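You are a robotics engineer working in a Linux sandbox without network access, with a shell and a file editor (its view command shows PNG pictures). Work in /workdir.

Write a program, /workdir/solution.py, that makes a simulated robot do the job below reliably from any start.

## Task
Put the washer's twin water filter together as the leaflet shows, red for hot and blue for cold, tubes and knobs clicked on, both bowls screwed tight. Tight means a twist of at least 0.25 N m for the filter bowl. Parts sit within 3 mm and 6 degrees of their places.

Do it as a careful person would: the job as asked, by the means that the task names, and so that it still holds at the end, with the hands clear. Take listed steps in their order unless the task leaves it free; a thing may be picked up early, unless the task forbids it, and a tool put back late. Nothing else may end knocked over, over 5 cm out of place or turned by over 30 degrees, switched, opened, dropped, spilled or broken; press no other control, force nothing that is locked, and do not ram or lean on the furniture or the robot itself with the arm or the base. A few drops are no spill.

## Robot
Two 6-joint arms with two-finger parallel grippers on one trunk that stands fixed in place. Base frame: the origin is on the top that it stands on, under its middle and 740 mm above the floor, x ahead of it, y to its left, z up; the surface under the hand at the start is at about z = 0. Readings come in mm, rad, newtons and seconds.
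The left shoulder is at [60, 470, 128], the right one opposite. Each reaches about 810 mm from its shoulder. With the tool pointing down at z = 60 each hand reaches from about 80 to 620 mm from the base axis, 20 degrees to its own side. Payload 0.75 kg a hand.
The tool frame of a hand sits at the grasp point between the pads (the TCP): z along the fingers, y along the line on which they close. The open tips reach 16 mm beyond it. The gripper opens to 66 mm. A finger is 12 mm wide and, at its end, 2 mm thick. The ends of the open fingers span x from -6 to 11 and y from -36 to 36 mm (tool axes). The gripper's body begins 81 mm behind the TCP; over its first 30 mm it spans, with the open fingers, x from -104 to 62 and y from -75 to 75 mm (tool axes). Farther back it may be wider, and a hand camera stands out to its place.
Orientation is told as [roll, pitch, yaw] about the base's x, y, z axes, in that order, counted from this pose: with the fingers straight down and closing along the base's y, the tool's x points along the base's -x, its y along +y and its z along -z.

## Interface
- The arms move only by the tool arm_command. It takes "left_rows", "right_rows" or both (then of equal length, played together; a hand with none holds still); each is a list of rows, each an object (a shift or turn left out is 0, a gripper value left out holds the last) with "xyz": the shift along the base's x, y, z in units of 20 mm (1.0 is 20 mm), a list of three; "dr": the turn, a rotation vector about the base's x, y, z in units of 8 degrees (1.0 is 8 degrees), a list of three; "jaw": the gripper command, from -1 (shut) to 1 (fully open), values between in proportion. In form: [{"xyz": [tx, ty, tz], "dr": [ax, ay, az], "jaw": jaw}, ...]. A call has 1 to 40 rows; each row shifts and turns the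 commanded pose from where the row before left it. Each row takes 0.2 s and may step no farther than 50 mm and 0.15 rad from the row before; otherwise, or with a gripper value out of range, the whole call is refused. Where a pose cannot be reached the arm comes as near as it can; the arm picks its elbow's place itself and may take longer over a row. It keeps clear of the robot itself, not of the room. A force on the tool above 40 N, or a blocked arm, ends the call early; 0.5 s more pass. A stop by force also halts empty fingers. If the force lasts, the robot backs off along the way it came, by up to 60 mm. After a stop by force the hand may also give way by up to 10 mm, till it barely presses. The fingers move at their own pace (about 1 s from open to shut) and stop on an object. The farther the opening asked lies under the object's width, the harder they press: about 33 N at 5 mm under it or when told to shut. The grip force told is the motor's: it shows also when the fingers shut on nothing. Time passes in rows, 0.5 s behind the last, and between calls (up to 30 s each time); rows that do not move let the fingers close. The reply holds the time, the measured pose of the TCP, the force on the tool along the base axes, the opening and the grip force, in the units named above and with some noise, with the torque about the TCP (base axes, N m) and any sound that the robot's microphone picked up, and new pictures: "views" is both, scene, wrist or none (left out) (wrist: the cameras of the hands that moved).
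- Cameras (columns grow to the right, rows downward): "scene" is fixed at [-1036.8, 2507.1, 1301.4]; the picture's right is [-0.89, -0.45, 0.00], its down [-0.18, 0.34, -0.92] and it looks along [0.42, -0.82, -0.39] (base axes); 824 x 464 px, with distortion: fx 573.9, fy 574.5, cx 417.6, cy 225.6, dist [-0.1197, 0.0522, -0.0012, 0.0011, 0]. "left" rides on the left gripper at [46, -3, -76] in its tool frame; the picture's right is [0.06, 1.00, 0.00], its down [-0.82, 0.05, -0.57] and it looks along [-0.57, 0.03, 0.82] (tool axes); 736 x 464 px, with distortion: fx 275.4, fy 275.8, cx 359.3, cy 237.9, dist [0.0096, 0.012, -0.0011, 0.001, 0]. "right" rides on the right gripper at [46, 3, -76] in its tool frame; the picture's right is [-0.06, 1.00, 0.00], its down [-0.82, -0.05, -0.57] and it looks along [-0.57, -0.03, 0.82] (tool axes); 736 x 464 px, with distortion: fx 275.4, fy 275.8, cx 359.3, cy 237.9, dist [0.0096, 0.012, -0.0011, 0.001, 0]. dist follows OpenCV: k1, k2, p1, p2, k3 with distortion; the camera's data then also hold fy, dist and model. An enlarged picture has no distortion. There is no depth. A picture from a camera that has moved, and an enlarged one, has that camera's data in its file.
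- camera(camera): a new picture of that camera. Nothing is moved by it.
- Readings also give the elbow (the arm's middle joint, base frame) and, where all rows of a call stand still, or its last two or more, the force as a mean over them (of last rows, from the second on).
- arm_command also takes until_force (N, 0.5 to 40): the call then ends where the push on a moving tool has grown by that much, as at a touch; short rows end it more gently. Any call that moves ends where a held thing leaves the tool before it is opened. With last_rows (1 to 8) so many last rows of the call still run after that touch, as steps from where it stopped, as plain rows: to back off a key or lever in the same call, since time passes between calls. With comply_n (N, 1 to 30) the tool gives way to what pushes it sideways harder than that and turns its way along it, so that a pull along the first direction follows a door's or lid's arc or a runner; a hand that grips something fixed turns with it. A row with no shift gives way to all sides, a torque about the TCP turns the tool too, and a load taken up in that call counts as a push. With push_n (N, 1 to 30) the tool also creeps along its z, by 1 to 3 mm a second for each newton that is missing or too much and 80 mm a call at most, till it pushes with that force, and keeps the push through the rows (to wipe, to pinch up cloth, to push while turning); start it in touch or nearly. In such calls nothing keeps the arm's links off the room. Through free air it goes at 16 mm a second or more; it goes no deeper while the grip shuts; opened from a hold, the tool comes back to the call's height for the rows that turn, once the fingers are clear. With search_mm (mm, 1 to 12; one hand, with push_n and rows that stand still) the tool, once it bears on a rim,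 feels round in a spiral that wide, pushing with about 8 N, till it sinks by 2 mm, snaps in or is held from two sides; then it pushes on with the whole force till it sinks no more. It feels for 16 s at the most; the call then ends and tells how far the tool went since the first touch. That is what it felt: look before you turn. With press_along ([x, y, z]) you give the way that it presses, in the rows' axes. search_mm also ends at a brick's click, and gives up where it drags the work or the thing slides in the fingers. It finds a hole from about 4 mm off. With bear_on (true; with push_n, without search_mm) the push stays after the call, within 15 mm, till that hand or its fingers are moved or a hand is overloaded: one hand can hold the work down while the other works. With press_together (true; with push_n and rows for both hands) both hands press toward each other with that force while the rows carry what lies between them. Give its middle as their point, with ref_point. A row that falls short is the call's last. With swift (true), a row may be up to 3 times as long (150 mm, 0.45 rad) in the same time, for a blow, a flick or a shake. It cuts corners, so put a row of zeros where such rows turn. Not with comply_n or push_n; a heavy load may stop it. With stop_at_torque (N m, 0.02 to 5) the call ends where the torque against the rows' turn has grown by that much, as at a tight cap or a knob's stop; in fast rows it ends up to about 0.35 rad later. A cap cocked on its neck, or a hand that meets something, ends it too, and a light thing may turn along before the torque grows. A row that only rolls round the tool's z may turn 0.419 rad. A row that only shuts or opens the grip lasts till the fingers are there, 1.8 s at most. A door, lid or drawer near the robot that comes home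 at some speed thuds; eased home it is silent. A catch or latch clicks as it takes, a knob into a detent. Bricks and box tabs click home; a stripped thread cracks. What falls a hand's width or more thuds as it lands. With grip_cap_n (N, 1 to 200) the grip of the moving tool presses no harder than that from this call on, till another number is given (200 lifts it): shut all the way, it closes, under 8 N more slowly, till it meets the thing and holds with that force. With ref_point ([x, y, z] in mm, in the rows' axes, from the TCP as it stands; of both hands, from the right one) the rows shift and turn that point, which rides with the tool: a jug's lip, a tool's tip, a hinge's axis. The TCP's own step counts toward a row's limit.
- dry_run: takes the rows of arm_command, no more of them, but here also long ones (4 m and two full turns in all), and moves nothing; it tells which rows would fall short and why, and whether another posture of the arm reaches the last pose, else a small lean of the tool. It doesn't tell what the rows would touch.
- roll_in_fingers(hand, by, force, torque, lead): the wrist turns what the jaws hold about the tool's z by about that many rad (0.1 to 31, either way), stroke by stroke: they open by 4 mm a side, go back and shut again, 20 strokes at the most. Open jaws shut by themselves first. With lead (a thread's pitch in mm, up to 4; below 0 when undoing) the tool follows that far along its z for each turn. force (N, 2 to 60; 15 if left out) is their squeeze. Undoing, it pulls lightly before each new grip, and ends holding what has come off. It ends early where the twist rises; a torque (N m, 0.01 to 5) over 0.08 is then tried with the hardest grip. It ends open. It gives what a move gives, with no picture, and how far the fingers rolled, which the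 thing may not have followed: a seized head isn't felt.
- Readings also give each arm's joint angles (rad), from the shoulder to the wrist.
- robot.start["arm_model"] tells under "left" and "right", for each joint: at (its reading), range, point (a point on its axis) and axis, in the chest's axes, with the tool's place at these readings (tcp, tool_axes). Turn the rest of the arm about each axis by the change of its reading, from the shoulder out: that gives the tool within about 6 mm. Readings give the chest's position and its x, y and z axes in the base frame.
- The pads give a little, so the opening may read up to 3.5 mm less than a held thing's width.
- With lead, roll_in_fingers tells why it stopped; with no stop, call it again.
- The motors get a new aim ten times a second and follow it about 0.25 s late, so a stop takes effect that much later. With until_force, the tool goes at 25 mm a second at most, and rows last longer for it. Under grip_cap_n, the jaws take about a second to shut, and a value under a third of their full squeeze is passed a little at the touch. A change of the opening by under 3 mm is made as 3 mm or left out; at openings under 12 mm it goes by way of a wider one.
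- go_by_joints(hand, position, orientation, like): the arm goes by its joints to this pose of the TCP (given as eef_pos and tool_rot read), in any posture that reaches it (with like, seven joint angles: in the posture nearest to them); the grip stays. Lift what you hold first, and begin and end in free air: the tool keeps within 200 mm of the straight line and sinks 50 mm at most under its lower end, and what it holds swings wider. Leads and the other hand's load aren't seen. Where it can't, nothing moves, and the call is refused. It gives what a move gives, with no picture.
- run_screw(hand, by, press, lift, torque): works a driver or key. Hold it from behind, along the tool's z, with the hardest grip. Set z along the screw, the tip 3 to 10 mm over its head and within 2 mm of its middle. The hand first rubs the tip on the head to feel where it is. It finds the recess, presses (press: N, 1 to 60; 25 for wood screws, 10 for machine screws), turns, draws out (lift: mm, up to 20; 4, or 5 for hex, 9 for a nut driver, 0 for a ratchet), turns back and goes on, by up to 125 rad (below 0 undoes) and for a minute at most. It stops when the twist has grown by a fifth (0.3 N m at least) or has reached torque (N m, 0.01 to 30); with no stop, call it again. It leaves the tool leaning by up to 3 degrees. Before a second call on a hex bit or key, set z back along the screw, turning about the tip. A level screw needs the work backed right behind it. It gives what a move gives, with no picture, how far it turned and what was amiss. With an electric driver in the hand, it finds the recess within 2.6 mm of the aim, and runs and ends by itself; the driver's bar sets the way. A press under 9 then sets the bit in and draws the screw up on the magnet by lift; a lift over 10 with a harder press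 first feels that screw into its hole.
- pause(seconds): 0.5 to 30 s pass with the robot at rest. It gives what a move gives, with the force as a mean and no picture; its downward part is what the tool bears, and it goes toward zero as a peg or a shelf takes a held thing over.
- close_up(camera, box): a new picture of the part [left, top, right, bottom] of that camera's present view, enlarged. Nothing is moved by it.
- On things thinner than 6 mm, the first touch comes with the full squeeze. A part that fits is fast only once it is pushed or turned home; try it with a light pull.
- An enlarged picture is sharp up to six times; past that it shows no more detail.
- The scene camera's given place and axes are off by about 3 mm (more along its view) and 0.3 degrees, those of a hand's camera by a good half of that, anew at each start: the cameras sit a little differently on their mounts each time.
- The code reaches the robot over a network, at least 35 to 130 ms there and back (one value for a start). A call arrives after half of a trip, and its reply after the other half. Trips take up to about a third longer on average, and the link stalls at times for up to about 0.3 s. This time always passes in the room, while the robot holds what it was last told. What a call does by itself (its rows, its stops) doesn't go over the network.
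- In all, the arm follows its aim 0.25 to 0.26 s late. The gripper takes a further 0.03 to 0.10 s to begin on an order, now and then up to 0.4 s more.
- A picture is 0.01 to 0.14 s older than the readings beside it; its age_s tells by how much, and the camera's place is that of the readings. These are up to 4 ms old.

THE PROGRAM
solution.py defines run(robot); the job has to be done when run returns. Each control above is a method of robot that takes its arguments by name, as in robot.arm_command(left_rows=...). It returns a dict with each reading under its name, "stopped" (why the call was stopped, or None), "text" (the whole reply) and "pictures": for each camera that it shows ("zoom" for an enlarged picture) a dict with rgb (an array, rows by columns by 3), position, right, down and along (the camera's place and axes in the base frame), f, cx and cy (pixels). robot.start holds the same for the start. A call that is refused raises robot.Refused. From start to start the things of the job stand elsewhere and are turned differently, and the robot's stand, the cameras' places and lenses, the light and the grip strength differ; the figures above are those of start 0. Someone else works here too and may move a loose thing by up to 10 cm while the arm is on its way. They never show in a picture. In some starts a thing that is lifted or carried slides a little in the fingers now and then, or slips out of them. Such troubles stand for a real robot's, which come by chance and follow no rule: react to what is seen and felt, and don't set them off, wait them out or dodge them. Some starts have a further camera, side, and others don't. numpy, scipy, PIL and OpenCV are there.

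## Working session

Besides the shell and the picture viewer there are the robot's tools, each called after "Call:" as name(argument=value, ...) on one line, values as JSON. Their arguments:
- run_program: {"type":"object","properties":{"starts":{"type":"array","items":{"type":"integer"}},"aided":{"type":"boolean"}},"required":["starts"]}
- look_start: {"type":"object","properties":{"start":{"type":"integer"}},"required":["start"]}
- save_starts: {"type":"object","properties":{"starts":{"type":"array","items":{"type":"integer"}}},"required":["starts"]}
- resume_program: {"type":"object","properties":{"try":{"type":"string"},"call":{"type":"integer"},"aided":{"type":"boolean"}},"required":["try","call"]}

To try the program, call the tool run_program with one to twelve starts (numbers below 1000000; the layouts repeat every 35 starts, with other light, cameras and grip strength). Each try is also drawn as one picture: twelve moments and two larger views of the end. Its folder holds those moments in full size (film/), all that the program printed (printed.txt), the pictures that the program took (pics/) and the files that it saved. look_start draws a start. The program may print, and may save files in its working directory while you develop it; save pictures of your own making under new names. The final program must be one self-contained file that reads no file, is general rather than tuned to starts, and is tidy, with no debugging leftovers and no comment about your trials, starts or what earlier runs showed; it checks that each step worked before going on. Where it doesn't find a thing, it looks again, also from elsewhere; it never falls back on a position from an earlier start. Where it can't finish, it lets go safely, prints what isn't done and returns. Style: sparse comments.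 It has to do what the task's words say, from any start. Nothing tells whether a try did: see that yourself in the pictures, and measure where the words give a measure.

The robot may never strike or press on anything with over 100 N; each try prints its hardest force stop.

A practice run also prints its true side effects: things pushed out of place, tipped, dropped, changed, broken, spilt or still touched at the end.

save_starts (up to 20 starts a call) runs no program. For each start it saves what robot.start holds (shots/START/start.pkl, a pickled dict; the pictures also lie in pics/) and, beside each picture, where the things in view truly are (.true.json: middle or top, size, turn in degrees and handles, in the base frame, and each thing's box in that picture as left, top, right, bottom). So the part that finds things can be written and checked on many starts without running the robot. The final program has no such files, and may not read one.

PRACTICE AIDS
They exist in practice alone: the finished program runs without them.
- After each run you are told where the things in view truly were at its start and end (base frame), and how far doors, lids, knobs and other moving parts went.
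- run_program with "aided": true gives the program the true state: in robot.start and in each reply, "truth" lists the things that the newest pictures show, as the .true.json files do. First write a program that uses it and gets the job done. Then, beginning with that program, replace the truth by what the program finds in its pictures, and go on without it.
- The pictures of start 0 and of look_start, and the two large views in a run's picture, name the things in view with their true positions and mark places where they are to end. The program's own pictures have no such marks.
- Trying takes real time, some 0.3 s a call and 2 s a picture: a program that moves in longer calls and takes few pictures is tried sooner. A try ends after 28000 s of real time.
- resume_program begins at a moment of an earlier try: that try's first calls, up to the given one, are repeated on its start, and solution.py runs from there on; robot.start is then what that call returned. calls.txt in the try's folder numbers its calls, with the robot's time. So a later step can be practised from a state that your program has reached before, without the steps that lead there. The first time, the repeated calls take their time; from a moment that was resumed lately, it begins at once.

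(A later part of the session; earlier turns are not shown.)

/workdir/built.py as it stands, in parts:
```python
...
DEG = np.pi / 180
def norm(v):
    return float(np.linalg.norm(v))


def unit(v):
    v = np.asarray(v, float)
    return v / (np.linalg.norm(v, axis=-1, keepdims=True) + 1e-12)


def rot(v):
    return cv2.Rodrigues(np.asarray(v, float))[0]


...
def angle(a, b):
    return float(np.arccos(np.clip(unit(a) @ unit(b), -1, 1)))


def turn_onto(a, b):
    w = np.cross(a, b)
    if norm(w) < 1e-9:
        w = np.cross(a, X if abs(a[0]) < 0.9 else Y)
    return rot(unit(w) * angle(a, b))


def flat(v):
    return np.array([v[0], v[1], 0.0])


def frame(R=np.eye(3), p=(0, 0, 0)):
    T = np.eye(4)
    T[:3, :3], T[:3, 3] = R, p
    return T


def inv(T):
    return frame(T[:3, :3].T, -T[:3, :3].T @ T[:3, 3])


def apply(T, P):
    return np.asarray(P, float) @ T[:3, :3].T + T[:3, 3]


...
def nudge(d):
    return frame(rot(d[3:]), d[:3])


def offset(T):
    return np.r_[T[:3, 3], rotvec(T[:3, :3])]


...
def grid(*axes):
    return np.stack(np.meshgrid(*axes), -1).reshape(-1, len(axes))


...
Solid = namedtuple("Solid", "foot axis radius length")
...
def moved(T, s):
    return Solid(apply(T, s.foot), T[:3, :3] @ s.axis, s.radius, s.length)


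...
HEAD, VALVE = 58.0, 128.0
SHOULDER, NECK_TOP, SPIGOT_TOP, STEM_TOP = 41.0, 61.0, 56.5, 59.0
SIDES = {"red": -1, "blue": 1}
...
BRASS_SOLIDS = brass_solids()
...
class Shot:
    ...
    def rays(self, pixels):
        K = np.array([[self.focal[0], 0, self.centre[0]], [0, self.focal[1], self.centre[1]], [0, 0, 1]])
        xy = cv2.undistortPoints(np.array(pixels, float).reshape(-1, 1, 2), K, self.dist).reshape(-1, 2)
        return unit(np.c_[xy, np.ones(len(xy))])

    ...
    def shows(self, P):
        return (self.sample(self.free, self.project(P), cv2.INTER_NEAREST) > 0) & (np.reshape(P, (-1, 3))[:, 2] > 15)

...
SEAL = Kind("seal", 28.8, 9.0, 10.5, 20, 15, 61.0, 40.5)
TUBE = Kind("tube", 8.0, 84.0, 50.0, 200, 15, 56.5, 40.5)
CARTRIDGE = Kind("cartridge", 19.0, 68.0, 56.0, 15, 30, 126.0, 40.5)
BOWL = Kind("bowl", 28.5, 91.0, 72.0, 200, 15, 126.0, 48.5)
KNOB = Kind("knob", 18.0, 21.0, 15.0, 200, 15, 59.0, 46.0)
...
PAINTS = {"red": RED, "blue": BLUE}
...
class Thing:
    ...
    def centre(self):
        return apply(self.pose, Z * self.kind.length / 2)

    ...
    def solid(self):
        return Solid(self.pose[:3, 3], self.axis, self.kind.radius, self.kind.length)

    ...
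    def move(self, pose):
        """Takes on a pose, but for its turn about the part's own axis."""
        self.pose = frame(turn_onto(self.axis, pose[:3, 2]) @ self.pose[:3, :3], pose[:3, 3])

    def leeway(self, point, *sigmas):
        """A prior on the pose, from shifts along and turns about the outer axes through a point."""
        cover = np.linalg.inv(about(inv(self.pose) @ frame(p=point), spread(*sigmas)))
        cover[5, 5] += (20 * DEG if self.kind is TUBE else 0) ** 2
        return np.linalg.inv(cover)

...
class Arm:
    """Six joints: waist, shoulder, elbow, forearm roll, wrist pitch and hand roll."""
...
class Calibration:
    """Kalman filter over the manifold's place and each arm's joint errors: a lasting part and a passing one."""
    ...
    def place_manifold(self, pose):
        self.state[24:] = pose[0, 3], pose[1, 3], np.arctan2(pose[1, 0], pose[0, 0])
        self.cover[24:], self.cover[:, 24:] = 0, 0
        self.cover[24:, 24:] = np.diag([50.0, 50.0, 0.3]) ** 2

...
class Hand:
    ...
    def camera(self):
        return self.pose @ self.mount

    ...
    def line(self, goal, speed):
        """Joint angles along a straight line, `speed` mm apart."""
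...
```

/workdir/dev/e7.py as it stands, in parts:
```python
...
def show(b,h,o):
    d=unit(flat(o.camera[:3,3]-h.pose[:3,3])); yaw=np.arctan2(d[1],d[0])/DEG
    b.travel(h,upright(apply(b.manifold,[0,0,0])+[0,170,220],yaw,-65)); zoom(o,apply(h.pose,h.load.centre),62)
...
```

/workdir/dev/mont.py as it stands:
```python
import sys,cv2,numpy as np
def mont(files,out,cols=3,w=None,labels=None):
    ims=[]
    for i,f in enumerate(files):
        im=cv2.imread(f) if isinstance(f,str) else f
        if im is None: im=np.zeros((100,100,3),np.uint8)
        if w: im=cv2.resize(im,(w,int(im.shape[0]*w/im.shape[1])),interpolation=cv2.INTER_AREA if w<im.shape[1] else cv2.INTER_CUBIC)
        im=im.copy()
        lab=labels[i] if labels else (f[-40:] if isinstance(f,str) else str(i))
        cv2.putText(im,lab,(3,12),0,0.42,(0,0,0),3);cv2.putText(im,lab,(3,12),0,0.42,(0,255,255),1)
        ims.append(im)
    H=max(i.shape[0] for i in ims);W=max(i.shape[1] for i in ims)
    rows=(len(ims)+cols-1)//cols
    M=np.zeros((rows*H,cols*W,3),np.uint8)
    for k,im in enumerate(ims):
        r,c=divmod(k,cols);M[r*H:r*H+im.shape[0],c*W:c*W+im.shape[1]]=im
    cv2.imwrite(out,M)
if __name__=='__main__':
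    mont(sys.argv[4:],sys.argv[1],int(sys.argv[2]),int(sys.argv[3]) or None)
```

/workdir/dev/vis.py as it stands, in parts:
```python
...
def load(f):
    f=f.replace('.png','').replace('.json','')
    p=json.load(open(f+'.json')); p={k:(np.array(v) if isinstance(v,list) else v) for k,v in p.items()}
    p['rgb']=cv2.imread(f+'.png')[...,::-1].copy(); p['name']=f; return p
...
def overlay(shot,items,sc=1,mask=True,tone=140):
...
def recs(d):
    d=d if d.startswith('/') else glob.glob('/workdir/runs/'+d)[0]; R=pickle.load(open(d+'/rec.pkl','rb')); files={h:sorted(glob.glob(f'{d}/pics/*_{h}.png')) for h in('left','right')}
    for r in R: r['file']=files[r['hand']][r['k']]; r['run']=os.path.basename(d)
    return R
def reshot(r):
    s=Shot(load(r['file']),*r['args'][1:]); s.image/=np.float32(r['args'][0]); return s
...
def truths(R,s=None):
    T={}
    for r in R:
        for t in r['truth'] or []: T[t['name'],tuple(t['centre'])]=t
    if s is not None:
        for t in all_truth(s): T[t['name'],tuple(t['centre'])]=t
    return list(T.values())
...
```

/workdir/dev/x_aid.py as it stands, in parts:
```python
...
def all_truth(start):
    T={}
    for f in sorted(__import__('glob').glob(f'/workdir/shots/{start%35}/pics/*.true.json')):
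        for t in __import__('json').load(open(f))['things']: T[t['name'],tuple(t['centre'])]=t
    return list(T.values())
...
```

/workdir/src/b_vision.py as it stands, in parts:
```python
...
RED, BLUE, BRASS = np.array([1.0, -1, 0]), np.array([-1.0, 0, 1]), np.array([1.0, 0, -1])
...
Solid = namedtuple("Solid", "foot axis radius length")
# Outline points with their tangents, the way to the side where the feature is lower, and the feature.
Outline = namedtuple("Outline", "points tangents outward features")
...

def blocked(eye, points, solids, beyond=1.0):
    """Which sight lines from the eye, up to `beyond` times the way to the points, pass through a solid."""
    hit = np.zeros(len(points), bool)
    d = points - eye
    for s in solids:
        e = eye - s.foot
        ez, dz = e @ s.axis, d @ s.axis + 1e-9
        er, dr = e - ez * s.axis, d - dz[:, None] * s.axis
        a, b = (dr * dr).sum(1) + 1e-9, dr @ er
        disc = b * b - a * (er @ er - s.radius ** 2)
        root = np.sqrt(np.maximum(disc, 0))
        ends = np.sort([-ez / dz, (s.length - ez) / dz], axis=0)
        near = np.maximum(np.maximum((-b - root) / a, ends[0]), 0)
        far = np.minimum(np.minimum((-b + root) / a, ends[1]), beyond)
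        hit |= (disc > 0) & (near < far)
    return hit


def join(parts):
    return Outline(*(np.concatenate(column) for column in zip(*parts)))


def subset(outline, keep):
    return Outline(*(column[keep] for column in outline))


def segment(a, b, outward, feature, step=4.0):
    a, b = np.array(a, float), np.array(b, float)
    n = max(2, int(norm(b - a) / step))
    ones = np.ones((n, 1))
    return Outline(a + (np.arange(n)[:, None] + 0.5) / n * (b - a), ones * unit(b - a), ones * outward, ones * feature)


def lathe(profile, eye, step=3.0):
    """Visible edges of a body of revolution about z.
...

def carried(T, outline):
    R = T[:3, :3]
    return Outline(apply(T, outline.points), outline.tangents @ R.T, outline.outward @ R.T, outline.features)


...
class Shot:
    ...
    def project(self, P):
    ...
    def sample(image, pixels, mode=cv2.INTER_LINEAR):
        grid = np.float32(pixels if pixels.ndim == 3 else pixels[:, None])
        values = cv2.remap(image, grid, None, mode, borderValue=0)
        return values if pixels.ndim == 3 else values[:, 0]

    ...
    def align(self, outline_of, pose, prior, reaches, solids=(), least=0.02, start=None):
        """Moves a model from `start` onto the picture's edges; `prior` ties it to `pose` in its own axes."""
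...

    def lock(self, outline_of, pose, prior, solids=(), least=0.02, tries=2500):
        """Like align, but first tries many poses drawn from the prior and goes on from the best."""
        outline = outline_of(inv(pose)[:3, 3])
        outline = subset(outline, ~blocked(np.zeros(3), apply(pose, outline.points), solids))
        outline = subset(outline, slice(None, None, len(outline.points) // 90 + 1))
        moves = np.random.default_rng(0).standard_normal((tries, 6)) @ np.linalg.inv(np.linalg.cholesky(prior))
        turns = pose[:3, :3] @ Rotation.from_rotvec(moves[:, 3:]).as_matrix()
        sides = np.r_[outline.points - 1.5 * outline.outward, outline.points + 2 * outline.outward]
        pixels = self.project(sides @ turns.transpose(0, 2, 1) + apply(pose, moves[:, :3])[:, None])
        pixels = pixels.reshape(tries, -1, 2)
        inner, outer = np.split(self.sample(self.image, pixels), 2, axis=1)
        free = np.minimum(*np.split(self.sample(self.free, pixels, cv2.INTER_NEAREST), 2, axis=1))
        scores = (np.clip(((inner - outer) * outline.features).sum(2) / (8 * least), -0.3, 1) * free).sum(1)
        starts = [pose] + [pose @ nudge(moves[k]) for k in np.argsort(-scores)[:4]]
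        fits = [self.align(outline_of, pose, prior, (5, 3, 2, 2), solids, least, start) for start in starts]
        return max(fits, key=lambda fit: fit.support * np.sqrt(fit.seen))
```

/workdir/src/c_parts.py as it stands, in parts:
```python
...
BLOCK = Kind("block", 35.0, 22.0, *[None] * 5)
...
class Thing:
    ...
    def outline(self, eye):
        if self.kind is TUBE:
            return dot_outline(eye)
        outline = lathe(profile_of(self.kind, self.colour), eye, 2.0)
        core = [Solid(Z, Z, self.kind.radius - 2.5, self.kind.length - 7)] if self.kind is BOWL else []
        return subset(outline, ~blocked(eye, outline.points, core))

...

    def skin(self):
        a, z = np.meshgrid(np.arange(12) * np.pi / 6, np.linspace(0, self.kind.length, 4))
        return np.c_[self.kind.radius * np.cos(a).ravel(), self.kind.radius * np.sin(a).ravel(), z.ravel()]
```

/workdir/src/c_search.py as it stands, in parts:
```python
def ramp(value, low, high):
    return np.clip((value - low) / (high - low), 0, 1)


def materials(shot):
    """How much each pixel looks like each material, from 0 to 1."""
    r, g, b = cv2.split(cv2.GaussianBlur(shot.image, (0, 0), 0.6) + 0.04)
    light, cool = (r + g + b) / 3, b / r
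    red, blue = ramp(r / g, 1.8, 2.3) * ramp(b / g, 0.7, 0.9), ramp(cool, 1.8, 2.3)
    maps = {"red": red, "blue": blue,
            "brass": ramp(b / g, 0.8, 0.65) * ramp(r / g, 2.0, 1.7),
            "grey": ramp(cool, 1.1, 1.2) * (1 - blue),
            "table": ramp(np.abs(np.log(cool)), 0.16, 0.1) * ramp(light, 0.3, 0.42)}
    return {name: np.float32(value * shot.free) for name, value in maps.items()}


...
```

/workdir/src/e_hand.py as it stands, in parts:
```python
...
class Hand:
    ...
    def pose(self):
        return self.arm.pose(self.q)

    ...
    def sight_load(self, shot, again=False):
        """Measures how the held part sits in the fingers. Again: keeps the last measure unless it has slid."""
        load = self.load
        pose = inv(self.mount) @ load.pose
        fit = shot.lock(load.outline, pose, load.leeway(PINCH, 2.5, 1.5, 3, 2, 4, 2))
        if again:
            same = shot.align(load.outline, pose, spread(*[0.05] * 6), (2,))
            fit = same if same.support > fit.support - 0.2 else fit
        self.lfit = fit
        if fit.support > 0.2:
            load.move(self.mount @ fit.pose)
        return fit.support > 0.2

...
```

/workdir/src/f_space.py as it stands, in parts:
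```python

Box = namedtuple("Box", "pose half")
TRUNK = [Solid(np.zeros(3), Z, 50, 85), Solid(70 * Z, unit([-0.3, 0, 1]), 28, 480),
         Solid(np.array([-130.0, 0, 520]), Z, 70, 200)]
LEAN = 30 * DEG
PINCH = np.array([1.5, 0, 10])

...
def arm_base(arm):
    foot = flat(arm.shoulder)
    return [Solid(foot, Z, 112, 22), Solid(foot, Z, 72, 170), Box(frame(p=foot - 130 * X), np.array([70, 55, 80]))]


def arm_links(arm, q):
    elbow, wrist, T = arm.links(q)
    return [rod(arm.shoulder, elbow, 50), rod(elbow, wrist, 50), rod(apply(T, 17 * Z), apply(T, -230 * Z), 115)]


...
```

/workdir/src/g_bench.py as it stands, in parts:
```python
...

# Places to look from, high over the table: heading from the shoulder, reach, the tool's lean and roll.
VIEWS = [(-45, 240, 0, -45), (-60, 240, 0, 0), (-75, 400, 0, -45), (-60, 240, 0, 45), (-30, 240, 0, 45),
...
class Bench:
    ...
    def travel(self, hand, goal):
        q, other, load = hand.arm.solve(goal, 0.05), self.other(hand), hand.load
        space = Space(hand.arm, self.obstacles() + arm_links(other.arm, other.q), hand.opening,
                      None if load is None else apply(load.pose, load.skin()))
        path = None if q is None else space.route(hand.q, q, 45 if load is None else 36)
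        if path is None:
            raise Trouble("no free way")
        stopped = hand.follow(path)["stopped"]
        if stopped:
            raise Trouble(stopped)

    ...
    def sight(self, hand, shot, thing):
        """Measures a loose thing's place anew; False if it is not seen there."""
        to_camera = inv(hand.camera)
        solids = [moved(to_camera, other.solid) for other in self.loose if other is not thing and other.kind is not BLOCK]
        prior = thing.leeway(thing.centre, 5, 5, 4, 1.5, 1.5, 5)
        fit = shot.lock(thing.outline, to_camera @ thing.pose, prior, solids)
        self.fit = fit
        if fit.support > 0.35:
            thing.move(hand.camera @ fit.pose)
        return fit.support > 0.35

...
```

```bash
cd /workdir; mkdir -p backup; cp -r src backup/src_0830; python3 - <<'E'
import re
p='src/b_vision.py'; s=open(p).read()
s=s.replace('''# Outline points with''','''Box = namedtuple("Box", "pose half")
# Outline points with''')
s=s.replace('''def blocked(eye''','''def skin(body):
    """Points on a solid or a box."""
    if isinstance(body, Box):
        return apply(body.pose, grid(*[np.linspace(-1, 1, 5)] * 3) * body.half)
    a, z = grid(np.arange(12) * np.pi / 6, np.linspace(0, body.length, 5)).T
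    return apply(frame(turn_onto(Z, body.axis), body.foot), np.c_[body.radius * np.cos(a), body.radius * np.sin(a), z])


def blocked(eye''')
s=s.replace('''def carried(T''','''def box_outline(box, eye, feature):
    parts = []
    for a, b in itertools.combinations([X, Y, Z, -X, -Y, -Z], 2):
        front = [n @ apply(inv(box.pose), eye) > abs(n) @ box.half for n in (a, b)]
        if a @ b == 0 and front[0] != front[1]:
            middle, side = (a + b) * box.half, np.cross(a, b) * (box.half - 2)
            parts.append(carried(box.pose, segment(middle - side, middle + side, unit(a + b), feature, 2)))
    return join(parts)


def carried(T''')
s=s.replace('''def carried(T, outline):
    R = T[:3, :3]
    return Outline(apply(T, outline.points), outline.tangents @ R.T, outline.outward @ R.T, outline.features)
''','''def carried(T, outline):
    R = T[:3, :3]
    return Outline(apply(T, outline.points), outline.tangents @ R.T, outline.outward @ R.T, outline.features)
''')
i=s.index('\n\n    def lock(')
s=s[:i]+'''
    def draw(self, outline_of, pose, prior, solids, least, tries):
        """The best few of many poses drawn from the prior, each with the contrast across its outline."""
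        outline = outline_of(inv(pose)[:3, 3])
        outline = subset(outline, ~blocked(np.zeros(3), apply(pose, outline.points), solids))
        if len(outline.points) < 5:
            return []
        outline = subset(outline, np.linspace(0, len(outline.points) - 1, 80).astype(int))
        moves = np.random.default_rng(0).standard_normal((tries, 6)) @ np.linalg.inv(np.linalg.cholesky(prior))
        turns = pose[:3, :3] @ Rotation.from_rotvec(moves[:, 3:]).as_matrix()
        sides = np.r_[outline.points - 1.5 * outline.outward, outline.points + 2 * outline.outward]
        pixels = self.project(sides @ turns.transpose(0, 2, 1) + apply(pose, moves[:, :3])[:, None])
        pixels = pixels.reshape(tries, -1, 2)
        inner, outer = np.split(self.sample(self.image, pixels), 2, axis=1)
        free = np.minimum(*np.split(self.sample(self.free, pixels, cv2.INTER_NEAREST), 2, axis=1))
        scores = (np.clip(((inner - outer) * outline.features).sum(2) / (8 * least), -0.3, 1) * free).sum(1)
        return [(scores[k], pose, pose @ nudge(moves[k])) for k in np.argsort(-scores)[:4]]

    def lock(self, outline_of, poses, prior, solids=(), least=0.02, tries=2000):
        """Like align, but for several guesses, and starting from the best of many poses round them."""
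        drawn = [d for pose in poses for d in self.draw(outline_of, pose, prior, solids, least, tries // len(poses))]
        drawn = [(0, poses[0], poses[0])] + sorted(drawn, key=lambda d: -d[0])[:4]
        fits = [self.align(outline_of, pose, prior, (5, 3, 2, 2), solids, least, start) for _, pose, start in drawn]
        return max(fits, key=lambda fit: fit.support * np.sqrt(fit.seen))

    def clear_of(self, clouds):
        """The free pixels that none of these convex clouds of points covers."""
        free = self.free.copy()
        for cloud in clouds:
            ahead = cloud[cloud[:, 2] > 0.25 * np.linalg.norm(cloud, axis=1)]
            if len(ahead) > 2:
                cv2.fillConvexPoly(free, cv2.convexHull(np.int32(self.project(ahead))), 0)
        return cv2.erode(free, np.ones((5, 5), np.uint8))
'''
open(p,'w').write(s)
p='src/f_space.py'; s=open(p).read()
s=s.replace('Box = namedtuple("Box", "pose half")\n','')
open(p,'w').write(s)
p='src/c_parts.py'; s=open(p).read()
s=s.replace('''        outline = lathe(''','''        if self.kind is BLOCK:
            return box_outline(Box(frame(p=11 * Z), np.array([26, 26, 11])), eye, BRASS)
        outline = lathe(''')
s=s[:s.index('\n    def skin(')]
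open(p,'w').write(s)
p='src/c_search.py'; s=open(p).read()
s=s.replace('''            "grey":''','''            "wood": ramp(cool, 0.8, 0.72) * ramp(r / g, 1.08, 1.13) * ramp(r / g, 1.6, 1.45),
            "black": ramp(light, 0.36, 0.28) * ramp(np.abs(np.log(cool / 1.15)), 0.4, 0.3),
            "paper": ramp(cool, 1.04, 1.09) * ramp(cool, 1.24, 1.18) * ramp(light, 0.75, 0.9),
            "grey":''')
open(p,'w').write(s)
p='src/e_hand.py'; s=open(p).read()
s=s.replace('shot.lock(load.outline, pose,','shot.lock(load.outline, [pose],')
open(p,'w').write(s)
p='src/g_bench.py'; s=open(p).read()
s=s.replace('shot.lock(thing.outline, to_camera @ thing.pose,','shot.lock(thing.outline, [to_camera @ thing.pose],').replace('apply(load.pose, load.skin())','skin(load.solid)')
open(p,'w').write(s)
E
cd dev; cat > t15.py <<'E'
from vis import *
ims=[]
for s,k in ((38,1),(45,8),(53,3),(55,10),(62,0),(68,12)):
    r=[r for r in recs('022_start%d'%s) if 'final' in r][k]; sh=reshot(r); m=materials(sh)
    col={'red':(0,0,255),'blue':(255,0,0),'wood':(0,128,255),'black':(255,0,255),'paper':(255,255,255),'grey':(255,255,0),'table':(0,70,0)}
    im=np.clip(sum(m[k][...,None]*np.array(c) for k,c in col.items()),0,255).astype(np.uint8)
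    ims+=[overlay(sh,[],.53,False),cv2.resize(im,None,fx=.53,fy=.53,interpolation=cv2.INTER_AREA)]
mont(ims,'/tmp/m.png',4)
E
python3 t15.py
```

```text
(no output)
```

View /tmp/m.png

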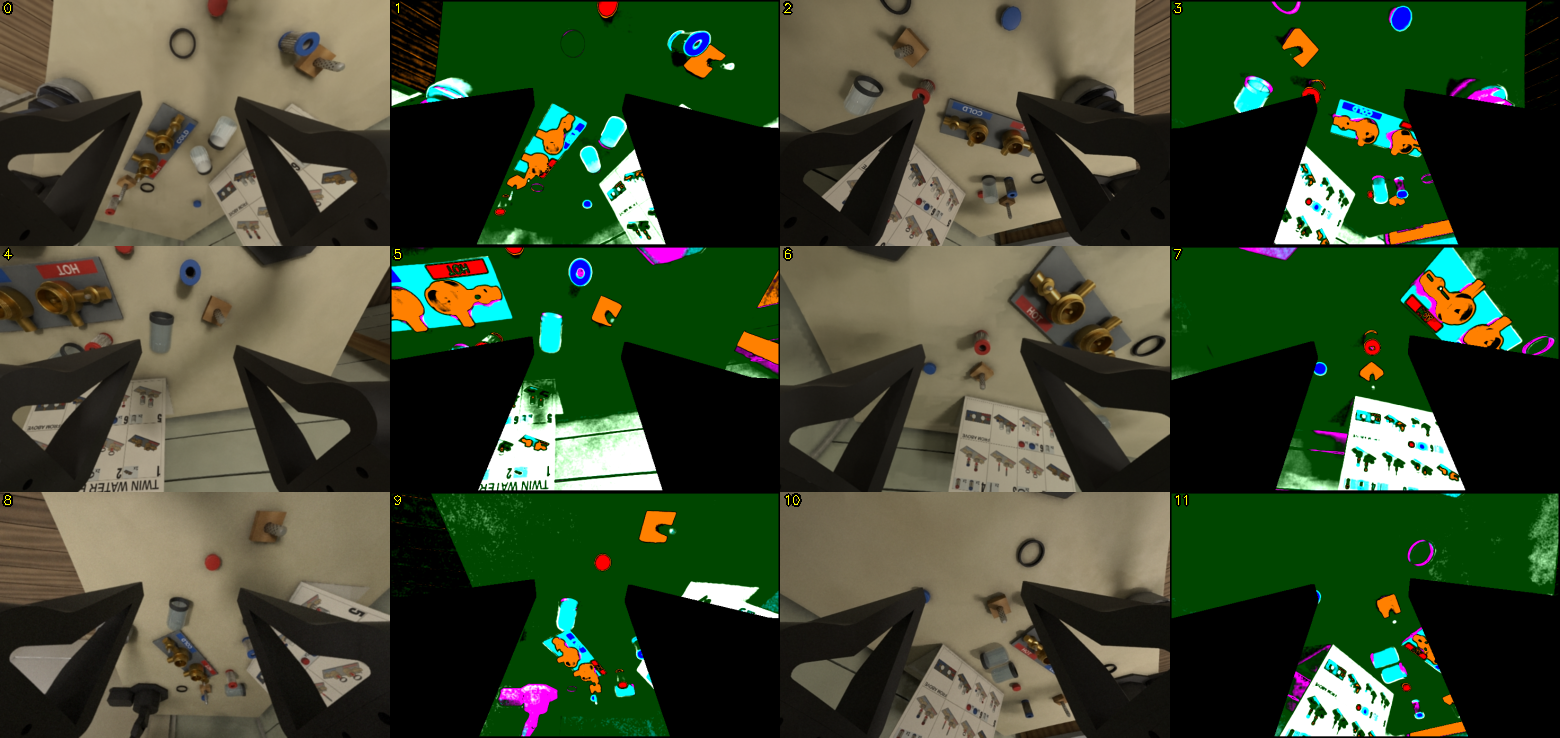

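```bash
cd /workdir; python3 - <<'E'
p='src/c_search.py'; s=open(p).read()
s=s.replace('''    red, blue = ramp''','''    around = cv2.morphologyEx(light, cv2.MORPH_CLOSE, np.ones((21, 21), np.uint8))
    red, blue = ramp''')
s=s.replace('''"black": ramp(light, 0.36, 0.28) * ramp(np.abs(np.log(cool / 1.15)), 0.4, 0.3),''','''"dark": ramp(light / around, 0.76, 0.66) * ramp(np.abs(np.log(cool / 1.05)), 0.3, 0.2),''')
s=s.rstrip('\n')+'''


# A shot with the camera's pose and the robot's own solids as they stood.
View = namedtuple("View", "shot camera robot")
LEAN = 30 * DEG


def leaflet_box(foot):
    return Box(foot @ frame(rot(-X * LEAN)) @ frame(p=(0, 38, 153)), np.array([216, 44, 158]))


def search_leaflet(views):
    """The frame at the middle of the leaflet's foot; the leaflet leans back on its stand and faces the robot."""
    face = frame(rot(-X * LEAN))
    u, h = np.linspace(-195, 195, 14), np.linspace(20, 230, 8)
    inner = apply(face, np.r_[grid(u, [0], [8, 25]), grid([-202, -185, 185, 202], [0], h)])
    outer = np.r_[grid(u, [-8, -25], [0]), apply(face, grid([-235, -218, 218, 235], [0], h))]
    papers = [cv2.GaussianBlur(materials(view.shot)["paper"] - 0.5 * view.shot.free, (0, 0), 2) for view in views]

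    def score(x, y, yaw):
        places = grid(x, y, [0])
        points = (np.r_[inner, outer] @ rot(Z * yaw).T + places[:, None]).reshape(-1, 3)
        total = np.zeros(len(points))
        for view, paper in zip(views, papers):
            P = apply(inv(view.camera), points)
            total += view.shot.sample(paper, view.shot.project(P).reshape(len(places), -1, 2)).ravel() * (P[:, 2] > 20)
        total = np.subtract(*np.split(total.reshape(len(places), -1), 2, axis=1)).mean(1)
        return total.max(), *places[total.argmax(), :2], yaw

    best = max(score(np.arange(280, 680, 20), np.arange(-320, 321, 20), yaw) for yaw in np.arange(-114, -65, 8) * DEG)
    fine = np.arange(-20, 21, 4)
    merit, x, y, yaw = max(score(best[1] + fine, best[2] + fine, best[3] + k * DEG) for k in range(-6, 7))
    return frame(rot(Z * yaw), (x, y, 0)) if merit > 0.5 else None


# For each material: the kinds that show it, with the height along the part of the middle of that patch.
MARKS = {"red": [(KNOB, 15), (CARTRIDGE, 65)], "blue": [(KNOB, 15), (CARTRIDGE, 65)], "wood": [(BLOCK, 16)],
         "grey": [(BOWL, 52)], "dark": [(SEAL, 5), (TUBE, 45)]}
TILTS = {SEAL: [0], TUBE: [90], CARTRIDGE: [0, 90], BOWL: [90, 0, 180], KNOB: [0, 180, 90, 38], BLOCK: [0]}


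def patches(view, known, manifold):
    """Patches of a part's material that nothing known explains: distance, material, and the sight line."""
    shot, to_camera = view.shot, inv(view.camera)
    seen, found = materials(shot), []
    clear = shot.clear_of([apply(to_camera, skin(body)) for body in known + view.robot])
    off_manifold = shot.clear_of([apply(to_camera, skin(body)) for body in manifold])
    for material in MARKS:
        mask = np.uint8(seen[material] * clear * (off_manifold if material in ("wood", "grey") else 1) > 0.5)
        mask = cv2.morphologyEx(mask, cv2.MORPH_CLOSE, np.ones((3, 3), np.uint8))
        _, _, stats, middles = cv2.connectedComponentsWithStats(mask)
        for area, middle in zip(stats[1:, 4], middles[1:]):
            ray = view.camera[:3, :3] @ shot.rays(middle)[0]
            distance = (view.camera[2, 3] - 20) / max(-ray[2], 1e-3)
            x, y, _ = view.camera[:3, 3] + distance * ray
            if distance < 800 and -130 < x < 700 and abs(y) < 650 and 150 < area * (distance / shot.focal[0]) ** 2 < 16000:
                found.append((distance, material, ray))
    return found


def stances(kind, mark, tilt, eye, ray):
    """Poses of a part at rest on the table, tilted by that much, whose mark lies on the sight line."""
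    yaws = range(0, 90, 15) if kind is BLOCK else range(0, 360, 20) if tilt % 180 else [0]
    lowest = np.sin(tilt * DEG) * kind.radius - min(np.cos(tilt * DEG), 0) * kind.length
    for yaw in yaws:
        R = rot(Z * yaw * DEG) @ rot(Y * tilt * DEG)
        yield frame(R, eye + ray * (lowest + mark * R[2, 2] - eye[2]) / ray[2] - mark * R[:, 2])
'''
open(p,'w').write(s)
p='src/f_space.py'; s=open(p).read()
s=s.replace('LEAN = 30 * DEG\n','')
open(p,'w').write(s)
E
cat > src/f_world.py <<'E'


def seat_of(kind, colour):
    return frame(p=(SIDES[colour] * (VALVE if kind is KNOB else HEAD), 0, kind.seat))


class World:
    """What stands on the table."""

    def __init__(self):
        self.calibration = Calibration()
        self.loose, self.fitted, self.leaflet, self.found_manifold = [], [], None, False

    @property
    def manifold(self):
        return self.calibration.manifold()

    def fitted_solids(self):
        return [moved(self.manifold @ seat_of(kind, colour), Solid(0 * Z, Z, kind.radius, kind.length))
                for kind, colour in self.fitted]

    def manifold_bodies(self):
        stems = [Solid(s * VALVE * X, Z, 4, STEM_TOP) for s in (-1, 1)]
        bodies = [moved(self.manifold, solid) for solid in BRASS_SOLIDS + stems]
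        return bodies + [Box(self.manifold @ frame(p=5 * Z), np.array([160, 60, 5]))] if self.found_manifold else []

    def bodies(self, without=None):
        leaflet = [] if self.leaflet is None else [leaflet_box(self.leaflet)]
        return leaflet + self.fitted_solids() + [thing.solid for thing in self.loose if thing is not without]

    def hiding(self, view, without=None):
        """What may stand in the way of a view, in its camera's frame."""
        solids = self.fitted_solids() + [thing.solid for thing in self.loose
                                         if thing is not without and thing.kind not in (BLOCK, SEAL)]
        return [moved(inv(view.camera), solid) for solid in solids + view.robot if isinstance(solid, Solid)]

    def match(self, view, thing, poses, play):
        """Fits a thing near one of these poses: its pose, the support, and the share of its outline in view."""
        prior = Thing(thing.kind, None, poses[0])
        prior = prior.leeway(prior.centre, play, play, 4, 1.5, 1.5, 8)
        solids = self.hiding(view, thing) + [moved(inv(view.camera), s) for s in self.manifold_bodies()[:-1]]
        fit = view.shot.lock(thing.outline, [inv(view.camera) @ pose for pose in poses], prior, solids)
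        pose = view.camera @ fit.pose
        resting = abs(pose[2, 3] - poses[0][2, 3]) < 16 and abs(np.arccos(pose[2, 2]) - np.arccos(poses[0][2, 2])) < 0.2
        return pose, fit.support * resting, fit.seen / len(thing.outline(inv(fit.pose)[:3, 3]).points)

    def shown(self, view, thing):
        """The share of a thing that a view should show."""
        points = apply(inv(view.camera), skin(thing.solid))
        solids = self.hiding(view, thing) + [moved(inv(view.camera), s) for s in self.manifold_bodies()[:-1]]
        return np.mean(view.shot.shows(points) & ~blocked(np.zeros(3), points, solids))

    def confirm(self, views, thing):
        """Measures a thing in the best views of it and gives their support; None if no view should show it."""
        rated = [(self.shown(view, thing), norm(view.camera[:3, 3] - thing.centre), view) for view in views]
        rated = sorted([r for r in rated if r[0] > 0.6 and r[1] < 700], key=lambda r: r[1] / r[0] ** 2)[:3]
        fits = [self.match(view, thing, [thing.pose], 7) for _, _, view in rated]
        for pose, support, _ in fits:
            if support > 0.55:
                thing.move(pose)
                break
        return np.median([support for _, support, _ in fits]) if fits else None

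    def discover(self, views, wanted):
        """Adds the things of the wanted kinds that the views show and that are not known yet."""
        seeds = [(*patch, view) for view in views for patch in patches(view, self.bodies(), self.manifold_bodies())]
        for distance, material, ray, view in sorted(seeds, key=lambda seed: seed[0]):
            eye, colour, best = view.camera[:3, 3], material if material in PAINTS else None, (0.55, None)
            if blocked(eye, np.array([eye + 2 * distance * ray]),
                       [thing.solid._replace(radius=thing.kind.radius + 8) for thing in self.loose])[0]:
                continue
            for kind, mark in MARKS[material]:
                for tilt in TILTS[kind] if wanted(kind, colour) else ():
                    thing = Thing(kind, colour, None)
                    thing.pose, support, share = self.match(view, thing, list(stances(kind, mark, tilt, eye, ray)), 9)
                    LOG.append((material, distance, kind.name, tilt, support, share, thing.centre))
                    if support * min(share + 0.4, 1) > best[0]:
                        best = support * min(share + 0.4, 1), thing
                    if best[0] > 0.8:
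                        break
            if best[1] is not None:
                c = self.confirm(views, best[1])
                LOG.append(('confirm', distance, best[1].kind.name, 0, c or 0, 0, best[1].centre))
                if (c or 0) > 0.5:
                    self.loose.append(best[1])
LOG=[]
E
python3 - <<'E'
p='/workdir/src/g_bench.py'; s=open(p).read()
s=s[s.index('# Places to look'):]
open(p,'w').write('\n\n'+s)
E
cd dev; cat > t16.py <<'E'
from vis import *
import time
def world_of(s):
    R=[r for r in recs(s if isinstance(s,str) else '022_start%d'%s) if 'final' in r]
    L=pickle.load(open(os.path.dirname(R[0]['file'])+'/../log.pkl','rb')); st=L[0][2]
    arms={n:Arm(st['arm_model'][n],np.array(st['chest position'])) for n in('left','right')}
    views=[]
    for r in R:
        o='left' if r['hand']=='right' else 'right'; q=np.array(L[r['call']][2][o+'_joint angles'])[[0,1,3,4,5,6]]*arms[o].signs
        views.append(View(reshot(r),r['final'],TRUNK+arm_base(arms['left'])+arm_base(arms['right'])+arm_links(arms[o],q)))
    w=World(); w.calibration.place_manifold(R[0]['M']); w.found_manifold=True
    return w,views,R
if __name__=='__main__':
  for s in map(int,sys.argv[2:]):
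    w,views,R=world_of(s); T=truths(R,s); t0=time.time()
    w.leaflet=search_leaflet(views); t1=time.time(); LOG.clear()
    lf=[t for t in T if t['name']=='leaflet']
    if lf: d=offset(inv(frame(rot(Z*lf[0]['yaw']*DEG),flat(lf[0]['centre']))@frame(p=(0,-96.5,0)))@w.leaflet); print(s,'leaflet',d[:2],round(d[5]/DEG,1),end=' ')
    w.discover(views,lambda k,c:k is not TUBE); print('time %.1f %.1f'%(t1-t0,time.time()-t1),len(LOG))
    if sys.argv[1]=='v':
        for l in LOG: print('  %s %.0f %s %d %.2f %.2f'%l[:6],l[6].round())
    TT=[x for x in map(true_thing,T) if x and x.kind is not TUBE]; o=[]
    for th in w.loose:
        m=[x for x in TT if x.kind is th.kind and x.colour==th.colour and norm(x.centre-th.centre)<25]
        if m: TT.remove(m[0]); o.append('%s %.0f/%.0f'%(th.kind.name[:2],norm(m[0].centre-th.centre),angle(m[0].axis,th.axis)/DEG))
        else: o.append('FALSE %s %s'%(th,th.centre.round()))
    print('   ',*o,'MISSED' if TT else '',*['%s %s'%(x,x.centre.round()) for x in TT])
E
python3 t16.py v 38
```

```text
38 leaflet [-0.66 -2.82] -1.0 time 0.7 14.2 131
  dark 351 seal 0 0.25 0.59 [229. -93.   5.]
  wood 352 block 0 0.17 1.00 [ 242. -408.   12.]
  red 355 knob 0 0.35 1.00 [ 238. -404.   11.]
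  red 355 knob 180 0.35 1.00 [ 236. -403.   11.]
  red 355 knob 90 0.27 1.00 [ 251. -388.   18.]
  red 355 knob 38 0.37 1.00 [ 238. -404.   20.]
  red 355 cartridge 0 0.88 1.03 [ 243. -404.   32.]
  confirm 355 cartridge 0 0.69 0.00 [ 242. -404.   30.]
  dark 357 seal 0 0.90 1.00 [167. 267.   5.]
  confirm 357 seal 0 0.90 0.00 [167. 267.   5.]
  wood 359 block 0 0.29 0.45 [173. 364.  11.]
  red 360 knob 0 1.00 0.57 [185. 360.  11.]
  red 360 cartridge 0 0.42 0.62 [184. 360.  34.]
  confirm 360 knob 0 1.00 0.00 [186. 360.  14.]
  dark 361 seal 0 0.18 1.00 [ 251. -270.    5.]
  dark 362 seal 0 0.21 1.00 [ 240. -279.    4.]
  dark 364 seal 0 0.23 0.65 [291.  64.   5.]
  wood 364 block 0 0.96 0.81 [ 241. -265.    7.]
  confirm 364 block 0 0.91 0.00 [ 243. -265.    7.]
  grey 367 bowl 90 0.23 0.98 [378. 418.  28.]
  grey 367 bowl 0 0.28 0.99 [354. 412.  44.]
  grey 367 bowl 180 0.30 1.00 [355. 413.  45.]
  red 369 knob 0 0.63 0.35 [303. -92.  10.]
  red 369 knob 180 0.69 0.35 [306. -91.  10.]
  red 369 knob 90 0.85 0.41 [299. -92.  17.]
  red 369 knob 38 0.62 0.36 [300. -93.  19.]
  red 369 cartridge 0 0.18 0.35 [274. -98.  33.]
  red 369 cartridge 90 0.31 0.27 [ 280. -111.   19.]
  confirm 369 knob 0 0.68 0.00 [303. -86.  16.]
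  dark 370 seal 0 0.05 0.61 [236.  -6.   4.]
  blue 371 knob 0 0.40 1.00 [375. 394.  11.]
  blue 371 knob 180 0.40 1.00 [377. 393.  11.]
  blue 371 knob 90 0.35 1.00 [376. 407.  18.]
  blue 371 knob 38 0.39 1.00 [363. 393.  19.]
  blue 371 cartridge 0 0.76 1.00 [357. 399.  33.]
  blue 371 cartridge 90 0.34 0.84 [411. 393.  20.]
  confirm 371 cartridge 0 0.76 0.00 [357. 399.  32.]
  blue 372 knob 0 0.33 1.00 [297.  48.  10.]
  blue 372 knob 180 0.36 1.00 [298.  47.  10.]
  blue 372 knob 90 0.57 1.00 [306.  49.  18.]
  blue 372 knob 38 0.43 1.00 [295.  49.  19.]
  blue 372 cartridge 0 0.26 0.67 [280.  65.  32.]
  blue 372 cartridge 90 0.32 0.90 [273.  67.  18.]
  confirm 372 knob 0 0.60 0.00 [305.  48.  17.]
  dark 377 seal 0 0.68 1.00 [ 327. -266.    3.]
  confirm 377 seal 0 0.74 0.00 [ 327. -266.    3.]
  dark 385 seal 0 0.17 0.65 [ 281. -179.    7.]
  dark 385 seal 0 0.22 0.71 [ 294. -178.    7.]
  dark 387 seal 0 0.16 0.65 [ 281. -181.    6.]
  blue 387 knob 0 0.34 0.65 [297.   9.  10.]
  blue 387 knob 180 0.33 0.65 [299.  10.  10.]
  blue 387 knob 90 0.65 1.00 [308.   7.  18.]
  blue 387 knob 38 0.48 0.63 [293.   3.  19.]
  blue 387 cartridge 0 0.15 0.92 [298.  -7.  35.]
  blue 387 cartridge 90 0.35 0.49 [274.  16.  19.]
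  confirm 387 knob 0 0.64 0.00 [308.   7.  19.]
  wood 388 block 0 0.99 0.82 [438. 405.   9.]
  confirm 388 block 0 0.91 0.00 [439. 406.   8.]
  dark 389 seal 0 0.17 0.79 [ 261. -196.    5.]
  dark 389 seal 0 0.40 0.22 [283.  -6.   2.]
  red 401 knob 0 0.26 1.00 [ 308. -170.   10.]
  red 401 knob 180 0.28 1.00 [ 309. -168.   11.]
  red 401 knob 90 0.70 1.00 [ 308. -172.   17.]
  red 401 knob 38 0.39 1.00 [ 303. -176.   18.]
  red 401 cartridge 0 0.12 1.00 [ 304. -190.   34.]
  red 401 cartridge 90 0.41 0.49 [ 264. -171.   19.]
  confirm 401 knob 0 0.71 0.00 [ 308. -172.   17.]
  dark 403 seal 0 0.15 0.53 [ 228. -115.    5.]
  dark 406 seal 0 0.15 0.57 [ 229. -119.    4.]
  dark 413 seal 0 0.57 0.31 [ 293. -131.    5.]
  dark 414 seal 0 0.32 0.48 [ 293. -118.    6.]
  dark 414 seal 0 0.47 0.42 [ 293. -126.    5.]
  dark 418 seal 0 0.37 0.48 [ 295. -120.    6.]
  blue 419 knob 0 0.41 0.89 [293.  84.  10.]
  blue 419 knob 180 0.35 0.86 [296.  90.  10.]
  blue 419 knob 90 0.75 0.79 [297.  80.  17.]
  blue 419 knob 38 0.48 0.81 [295.  78.  19.]
  blue 419 cartridge 0 0.36 0.54 [280.  49.  34.]
  blue 419 cartridge 90 0.39 0.46 [272.  62.  18.]
  confirm 419 knob 0 0.61 0.00 [298.  77.  17.]
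  dark 421 seal 0 0.14 1.00 [418.  -2.   6.]
  dark 423 seal 0 0.26 0.30 [231. -95.   7.]
  dark 423 seal 0 0.32 0.47 [ 293. -117.    4.]
  grey 424 bowl 90 0.33 0.53 [-16. 238.  28.]
  grey 424 bowl 0 0.10 0.52 [ 16. 229.  43.]
  grey 424 bowl 180 0.09 0.48 [-19. 252.  48.]
  dark 439 seal 0 0.36 0.66 [ 299. -173.    5.]
  dark 443 seal 0 0.19 0.44 [227.  26.   5.]
  dark 444 seal 0 0.18 0.43 [225.  19.   5.]
  dark 444 seal 0 0.09 0.24 [296.  60.   5.]
  grey 448 bowl 90 0.88 1.00 [391. 135.  19.]
  confirm 448 bowl 0 0.87 0.00 [392. 134.  17.]
  dark 459 seal 0 0.34 0.51 [225.  26.   8.]
  dark 460 seal 0 0.13 1.00 [454.  14.   2.]
  dark 462 seal 0 0.32 1.00 [455. -23.  -0.]
  dark 468 seal 0 0.28 0.12 [289.  41.   7.]
  dark 471 seal 0 0.16 0.51 [227.   6.   4.]
  dark 474 seal 0 0.50 0.31 [283.   6.   6.]
  dark 482 seal 0 0.16 0.44 [227.  24.   4.]
  grey 487 bowl 90 0.15 0.44 [108. 656.  31.]
  grey 487 bowl 0 0.01 0.49 [119. 625.  46.]
  grey 487 bowl 180 0.00 0.43 [108. 631.  45.]
  wood 487 block 0 0.02 1.00 [-107.  249.    8.]
  dark 487 seal 0 0.14 0.70 [230.  -9.   4.]
  dark 488 seal 0 0.19 0.78 [ 551. -266.    1.]
  dark 495 seal 0 0.14 1.00 [ 572. -248.    4.]
  dark 497 seal 0 0.11 0.99 [ 560. -280.    1.]
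  grey 499 bowl 90 0.07 1.00 [ 565. -258.   29.]
  grey 499 bowl 0 0.07 1.00 [ 538. -268.   45.]
  grey 499 bowl 180 0.11 1.00 [ 522. -261.   41.]
  grey 499 bowl 90 0.19 0.63 [ 562. -263.   29.]
  grey 499 bowl 0 0.14 0.59 [ 546. -274.   46.]
  grey 499 bowl 180 0.14 0.62 [ 566. -260.   48.]
  blue 500 knob 0 0.91 1.01 [ 572. -241.    9.]
  blue 500 cartridge 0 0.19 0.99 [ 531. -274.   34.]
  confirm 500 knob 0 0.91 0.00 [ 573. -241.    8.]
  grey 504 bowl 90 0.12 1.00 [478. 416.  28.]
  grey 504 bowl 0 0.20 1.00 [456. 391.  43.]
  grey 504 bowl 180 0.11 1.00 [470. 398.  43.]
  dark 516 seal 0 0.22 0.48 [ 227. -106.    7.]
  grey 520 bowl 90 0.89 1.00 [405.  11.  25.]
  confirm 520 bowl 0 0.84 0.00 [407.  11.  22.]
  dark 523 seal 0 0.25 0.43 [ 229. -100.    5.]
  dark 554 seal 0 0.32 0.38 [ 28. -33.   4.]
  dark 555 seal 0 0.33 0.22 [276.  11.   6.]
  dark 566 seal 0 0.18 0.56 [228. -88.   2.]
  dark 578 seal 0 0.51 0.32 [ 298. -123.    4.]
  dark 634 seal 0 0.54 0.19 [292.  49.   4.]
  dark 685 seal 0 0.36 0.33 [295.  20.   6.]
  dark 705 seal 0 0.25 1.01 [ 234. -349.   10.]
  dark 734 seal 0 0.44 0.42 [294.  92.  12.]
    ca 8/5 se 7/1 kn 9/0 bl 6/1 FALSE red knob [303. -86.  16.] ca 8/2 FALSE blue knob [305.  48.  17.] se 7/0 FALSE blue knob [308.   7.  19.] bl 7/0 FALSE red knob [ 308. -172.   17.] FALSE blue knob [298.  77.  17.] bo 13/1 kn 5/1 bo 7/3 
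```

```bash
cd /workdir; python3 - <<'E'
p='src/f_world.py'; s=open(p).read()
s=s.replace("prior.leeway(prior.centre, play, play, 4, 1.5, 1.5, 8)","prior.leeway(prior.centre, play, play, 0.7, 0.5, 0.5, 8)")
s=s.replace('''        seeds = [(*patch, view) for view in views for patch in patches(view, self.bodies(), self.manifold_bodies())]
''','''        labels = [Box(self.manifold @ frame(p=(s * 90, -46, 10)), np.array([63, 15, 1])) for s in (-1, 1)]
        seeds = [(*patch, view) for view in views
                 for patch in patches(view, self.bodies() + labels, self.manifold_bodies())]
''')
open(p,'w').write(s)
p='src/c_search.py'; s=open(p).read()
s=s.replace("150 < area","250 < area")
open(p,'w').write(s)
E
cd dev; python3 t16.py q 38 45 48 53 55 > /tmp/o1 & cd /workdir/dev; python3 t16.py q 57 59 62 64 68 > /tmp/o2; wait; cat /tmp/o1 /tmp/o2
```

```text
38 leaflet [-0.66 -2.82] -1.0 time 3.6 9.2 81
    ca 5/0 se 7/0 kn 9/0 bl 5/0 ca 8/1 se 8/0 bl 7/0 bo 9/1 kn 6/0 bo 7/0 
45 leaflet [-0.86 -1.68] -1.0 time 3.5 10.8 102
    se 4/0 kn 5/0 se 1/0 bl 4/0 bl 3/0 ca 3/0 ca 1/1 bo 4/0 kn 5/0 bo 5/1 MISSED red cartridge [ 325. -247.   34.] red knob [449. 244.  10.] blue knob [  90. -261.   10.]
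48 leaflet [-0.24 -4.52] -1.0 time 0.8 10.7 95
    bl 7/0 se 4/0 se 8/0 ca 8/1 kn 7/0 bl 6/0 bo 6/1 ca 4/1 kn 7/0 bo 7/1 MISSED blue cartridge [248. 267.  34.] bowl [ 23. 167.  28.] bowl [376. 100.  28.] blue knob [ 439. -303.   10.]
53 leaflet [3.52 2.23] -1.0 time 0.8 9.9 94
    ca 4/0 bl 5/0 kn 5/0 se 3/0 bo 3/0 kn 2/0 bl 4/0 bo 4/1 ca 2/0 se 1/0 
55 leaflet [-3.41 -2.17] 0.0 time 0.8 8.8 80
    kn 7/0 bl 5/0 ca 4/1 se 4/0 ca 5/1 kn 2/180 bo 5/1 se 3/0 bl 4/0 bo 5/1 
57 leaflet [-3.56  2.52] 0.0 time 3.6 13.6 123
    se 2/0 kn 5/0 bo 5/1 bl 1/0 se 4/0 ca 7/0 kn 2/0 bl 7/0 bo 1/0 FALSE blue knob [551. 108.  18.] MISSED blue cartridge [515. 149.  34.] red cartridge [ 423. -441.   34.]
59 leaflet [3.  3.5] 0.0 time 3.5 10.6 95
    ca 5/0 kn 2/0 se 7/0 bl 4/0 bl 9/0 bo 6/1 ca 11/0 se 7/0 kn 6/0 bo 11/1 MISSED red cartridge [ 204. -340.   34.]
time 1.0 13.1 121
    bo 11/1 se 5/0 kn 3/180 bl 8/0 kn 13/0 bl 13/0 ca 9/0 bo 9/1 se 12/0 ca 11/0 
64 leaflet [ 0.42 -1.91] -1.0 time 3.5 9.9 87
    se 3/0 se 1/0 kn 2/0 bl 1/0 ca 2/1 bl 3/0 kn 2/180 bo 2/1 ca 3/0 bo 3/1 MISSED red cartridge [ 343. -243.   34.] bowl [478. 345.  28.]
68 leaflet [-9.18 -2.15] 1.0 time 0.6 10.7 99
    bl 12/0 se 6/0 se 7/0 bl 8/0 ca 6/1 ca 14/0 kn 8/0 bo 12/3 kn 12/0 bo 6/1 
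```

```bash
cd /workdir/dev; cat > t17.py <<'E'
from vis import *
for s in (45,48,57,59,64):
    R=recs('022_start%d'%s); L=pickle.load(open(os.path.dirname(R[0]['file'])+'/../log.pkl','rb'))
    T={}
    for i,(n,a,r) in enumerate(L):
        for t in r.get('truth') or []: T.setdefault((t['name'],tuple(map(int,t['centre']))),[]).append(i)
    A={(t['name'],tuple(map(int,t['centre']))) for t in all_truth(s)}
    print(s,len(L))
    for k in sorted(set(T)|A):
        if (k in T)!=(k in A) and any(x in k[0] for x in('cart','knob','filter bowl')): print('  ',k,(min(T[k]),max(T[k])) if k in T else '-',k in A)
E
python3 t17.py
```

```text
45 38
   ('blue valve knob', (90, -262, 11)) (0, 37) False
   ('blue valve knob', (90, -261, 11)) - True
   ('red cartridge', (324, -247, 34)) (0, 37) False
   ('red cartridge', (325, -247, 34)) - True
   ('red valve knob', (449, 244, 11)) - True
   ('red valve knob', (450, 243, 11)) (0, 37) False
48 38
   ('blue cartridge', (248, 266, 34)) (0, 37) False
   ('blue cartridge', (248, 267, 34)) - True
   ('blue valve knob', (439, -304, 11)) (0, 37) False
   ('blue valve knob', (439, -303, 11)) - True
   ('filter bowl', (23, 167, 28)) - True
   ('filter bowl', (24, 167, 28)) (0, 37) False
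   ('filter bowl', (376, 99, 28)) (0, 37) False
   ('filter bowl', (376, 100, 28)) - True
   ('red valve knob', (133, 196, 11)) (0, 37) False
57 38
   ('red cartridge', (423, -441, 34)) - True
   ('red cartridge', (423, -440, 34)) (0, 37) False
59 38
   ('blue valve knob', (223, -462, 11)) (0, 37) False
   ('red cartridge', (204, -340, 34)) - True
   ('red cartridge', (204, -339, 34)) (0, 37) False
   ('red valve knob', (261, 152, 11)) (0, 37) False
64 38
   ('filter bowl', (478, 345, 28)) - True
   ('filter bowl', (478, 346, 28)) (0, 37) False
   ('red cartridge', (343, -243, 34)) - True
   ('red cartridge', (344, -243, 34)) (0, 37) False
   ('red valve knob', (126, 55, 11)) (0, 37) False
```

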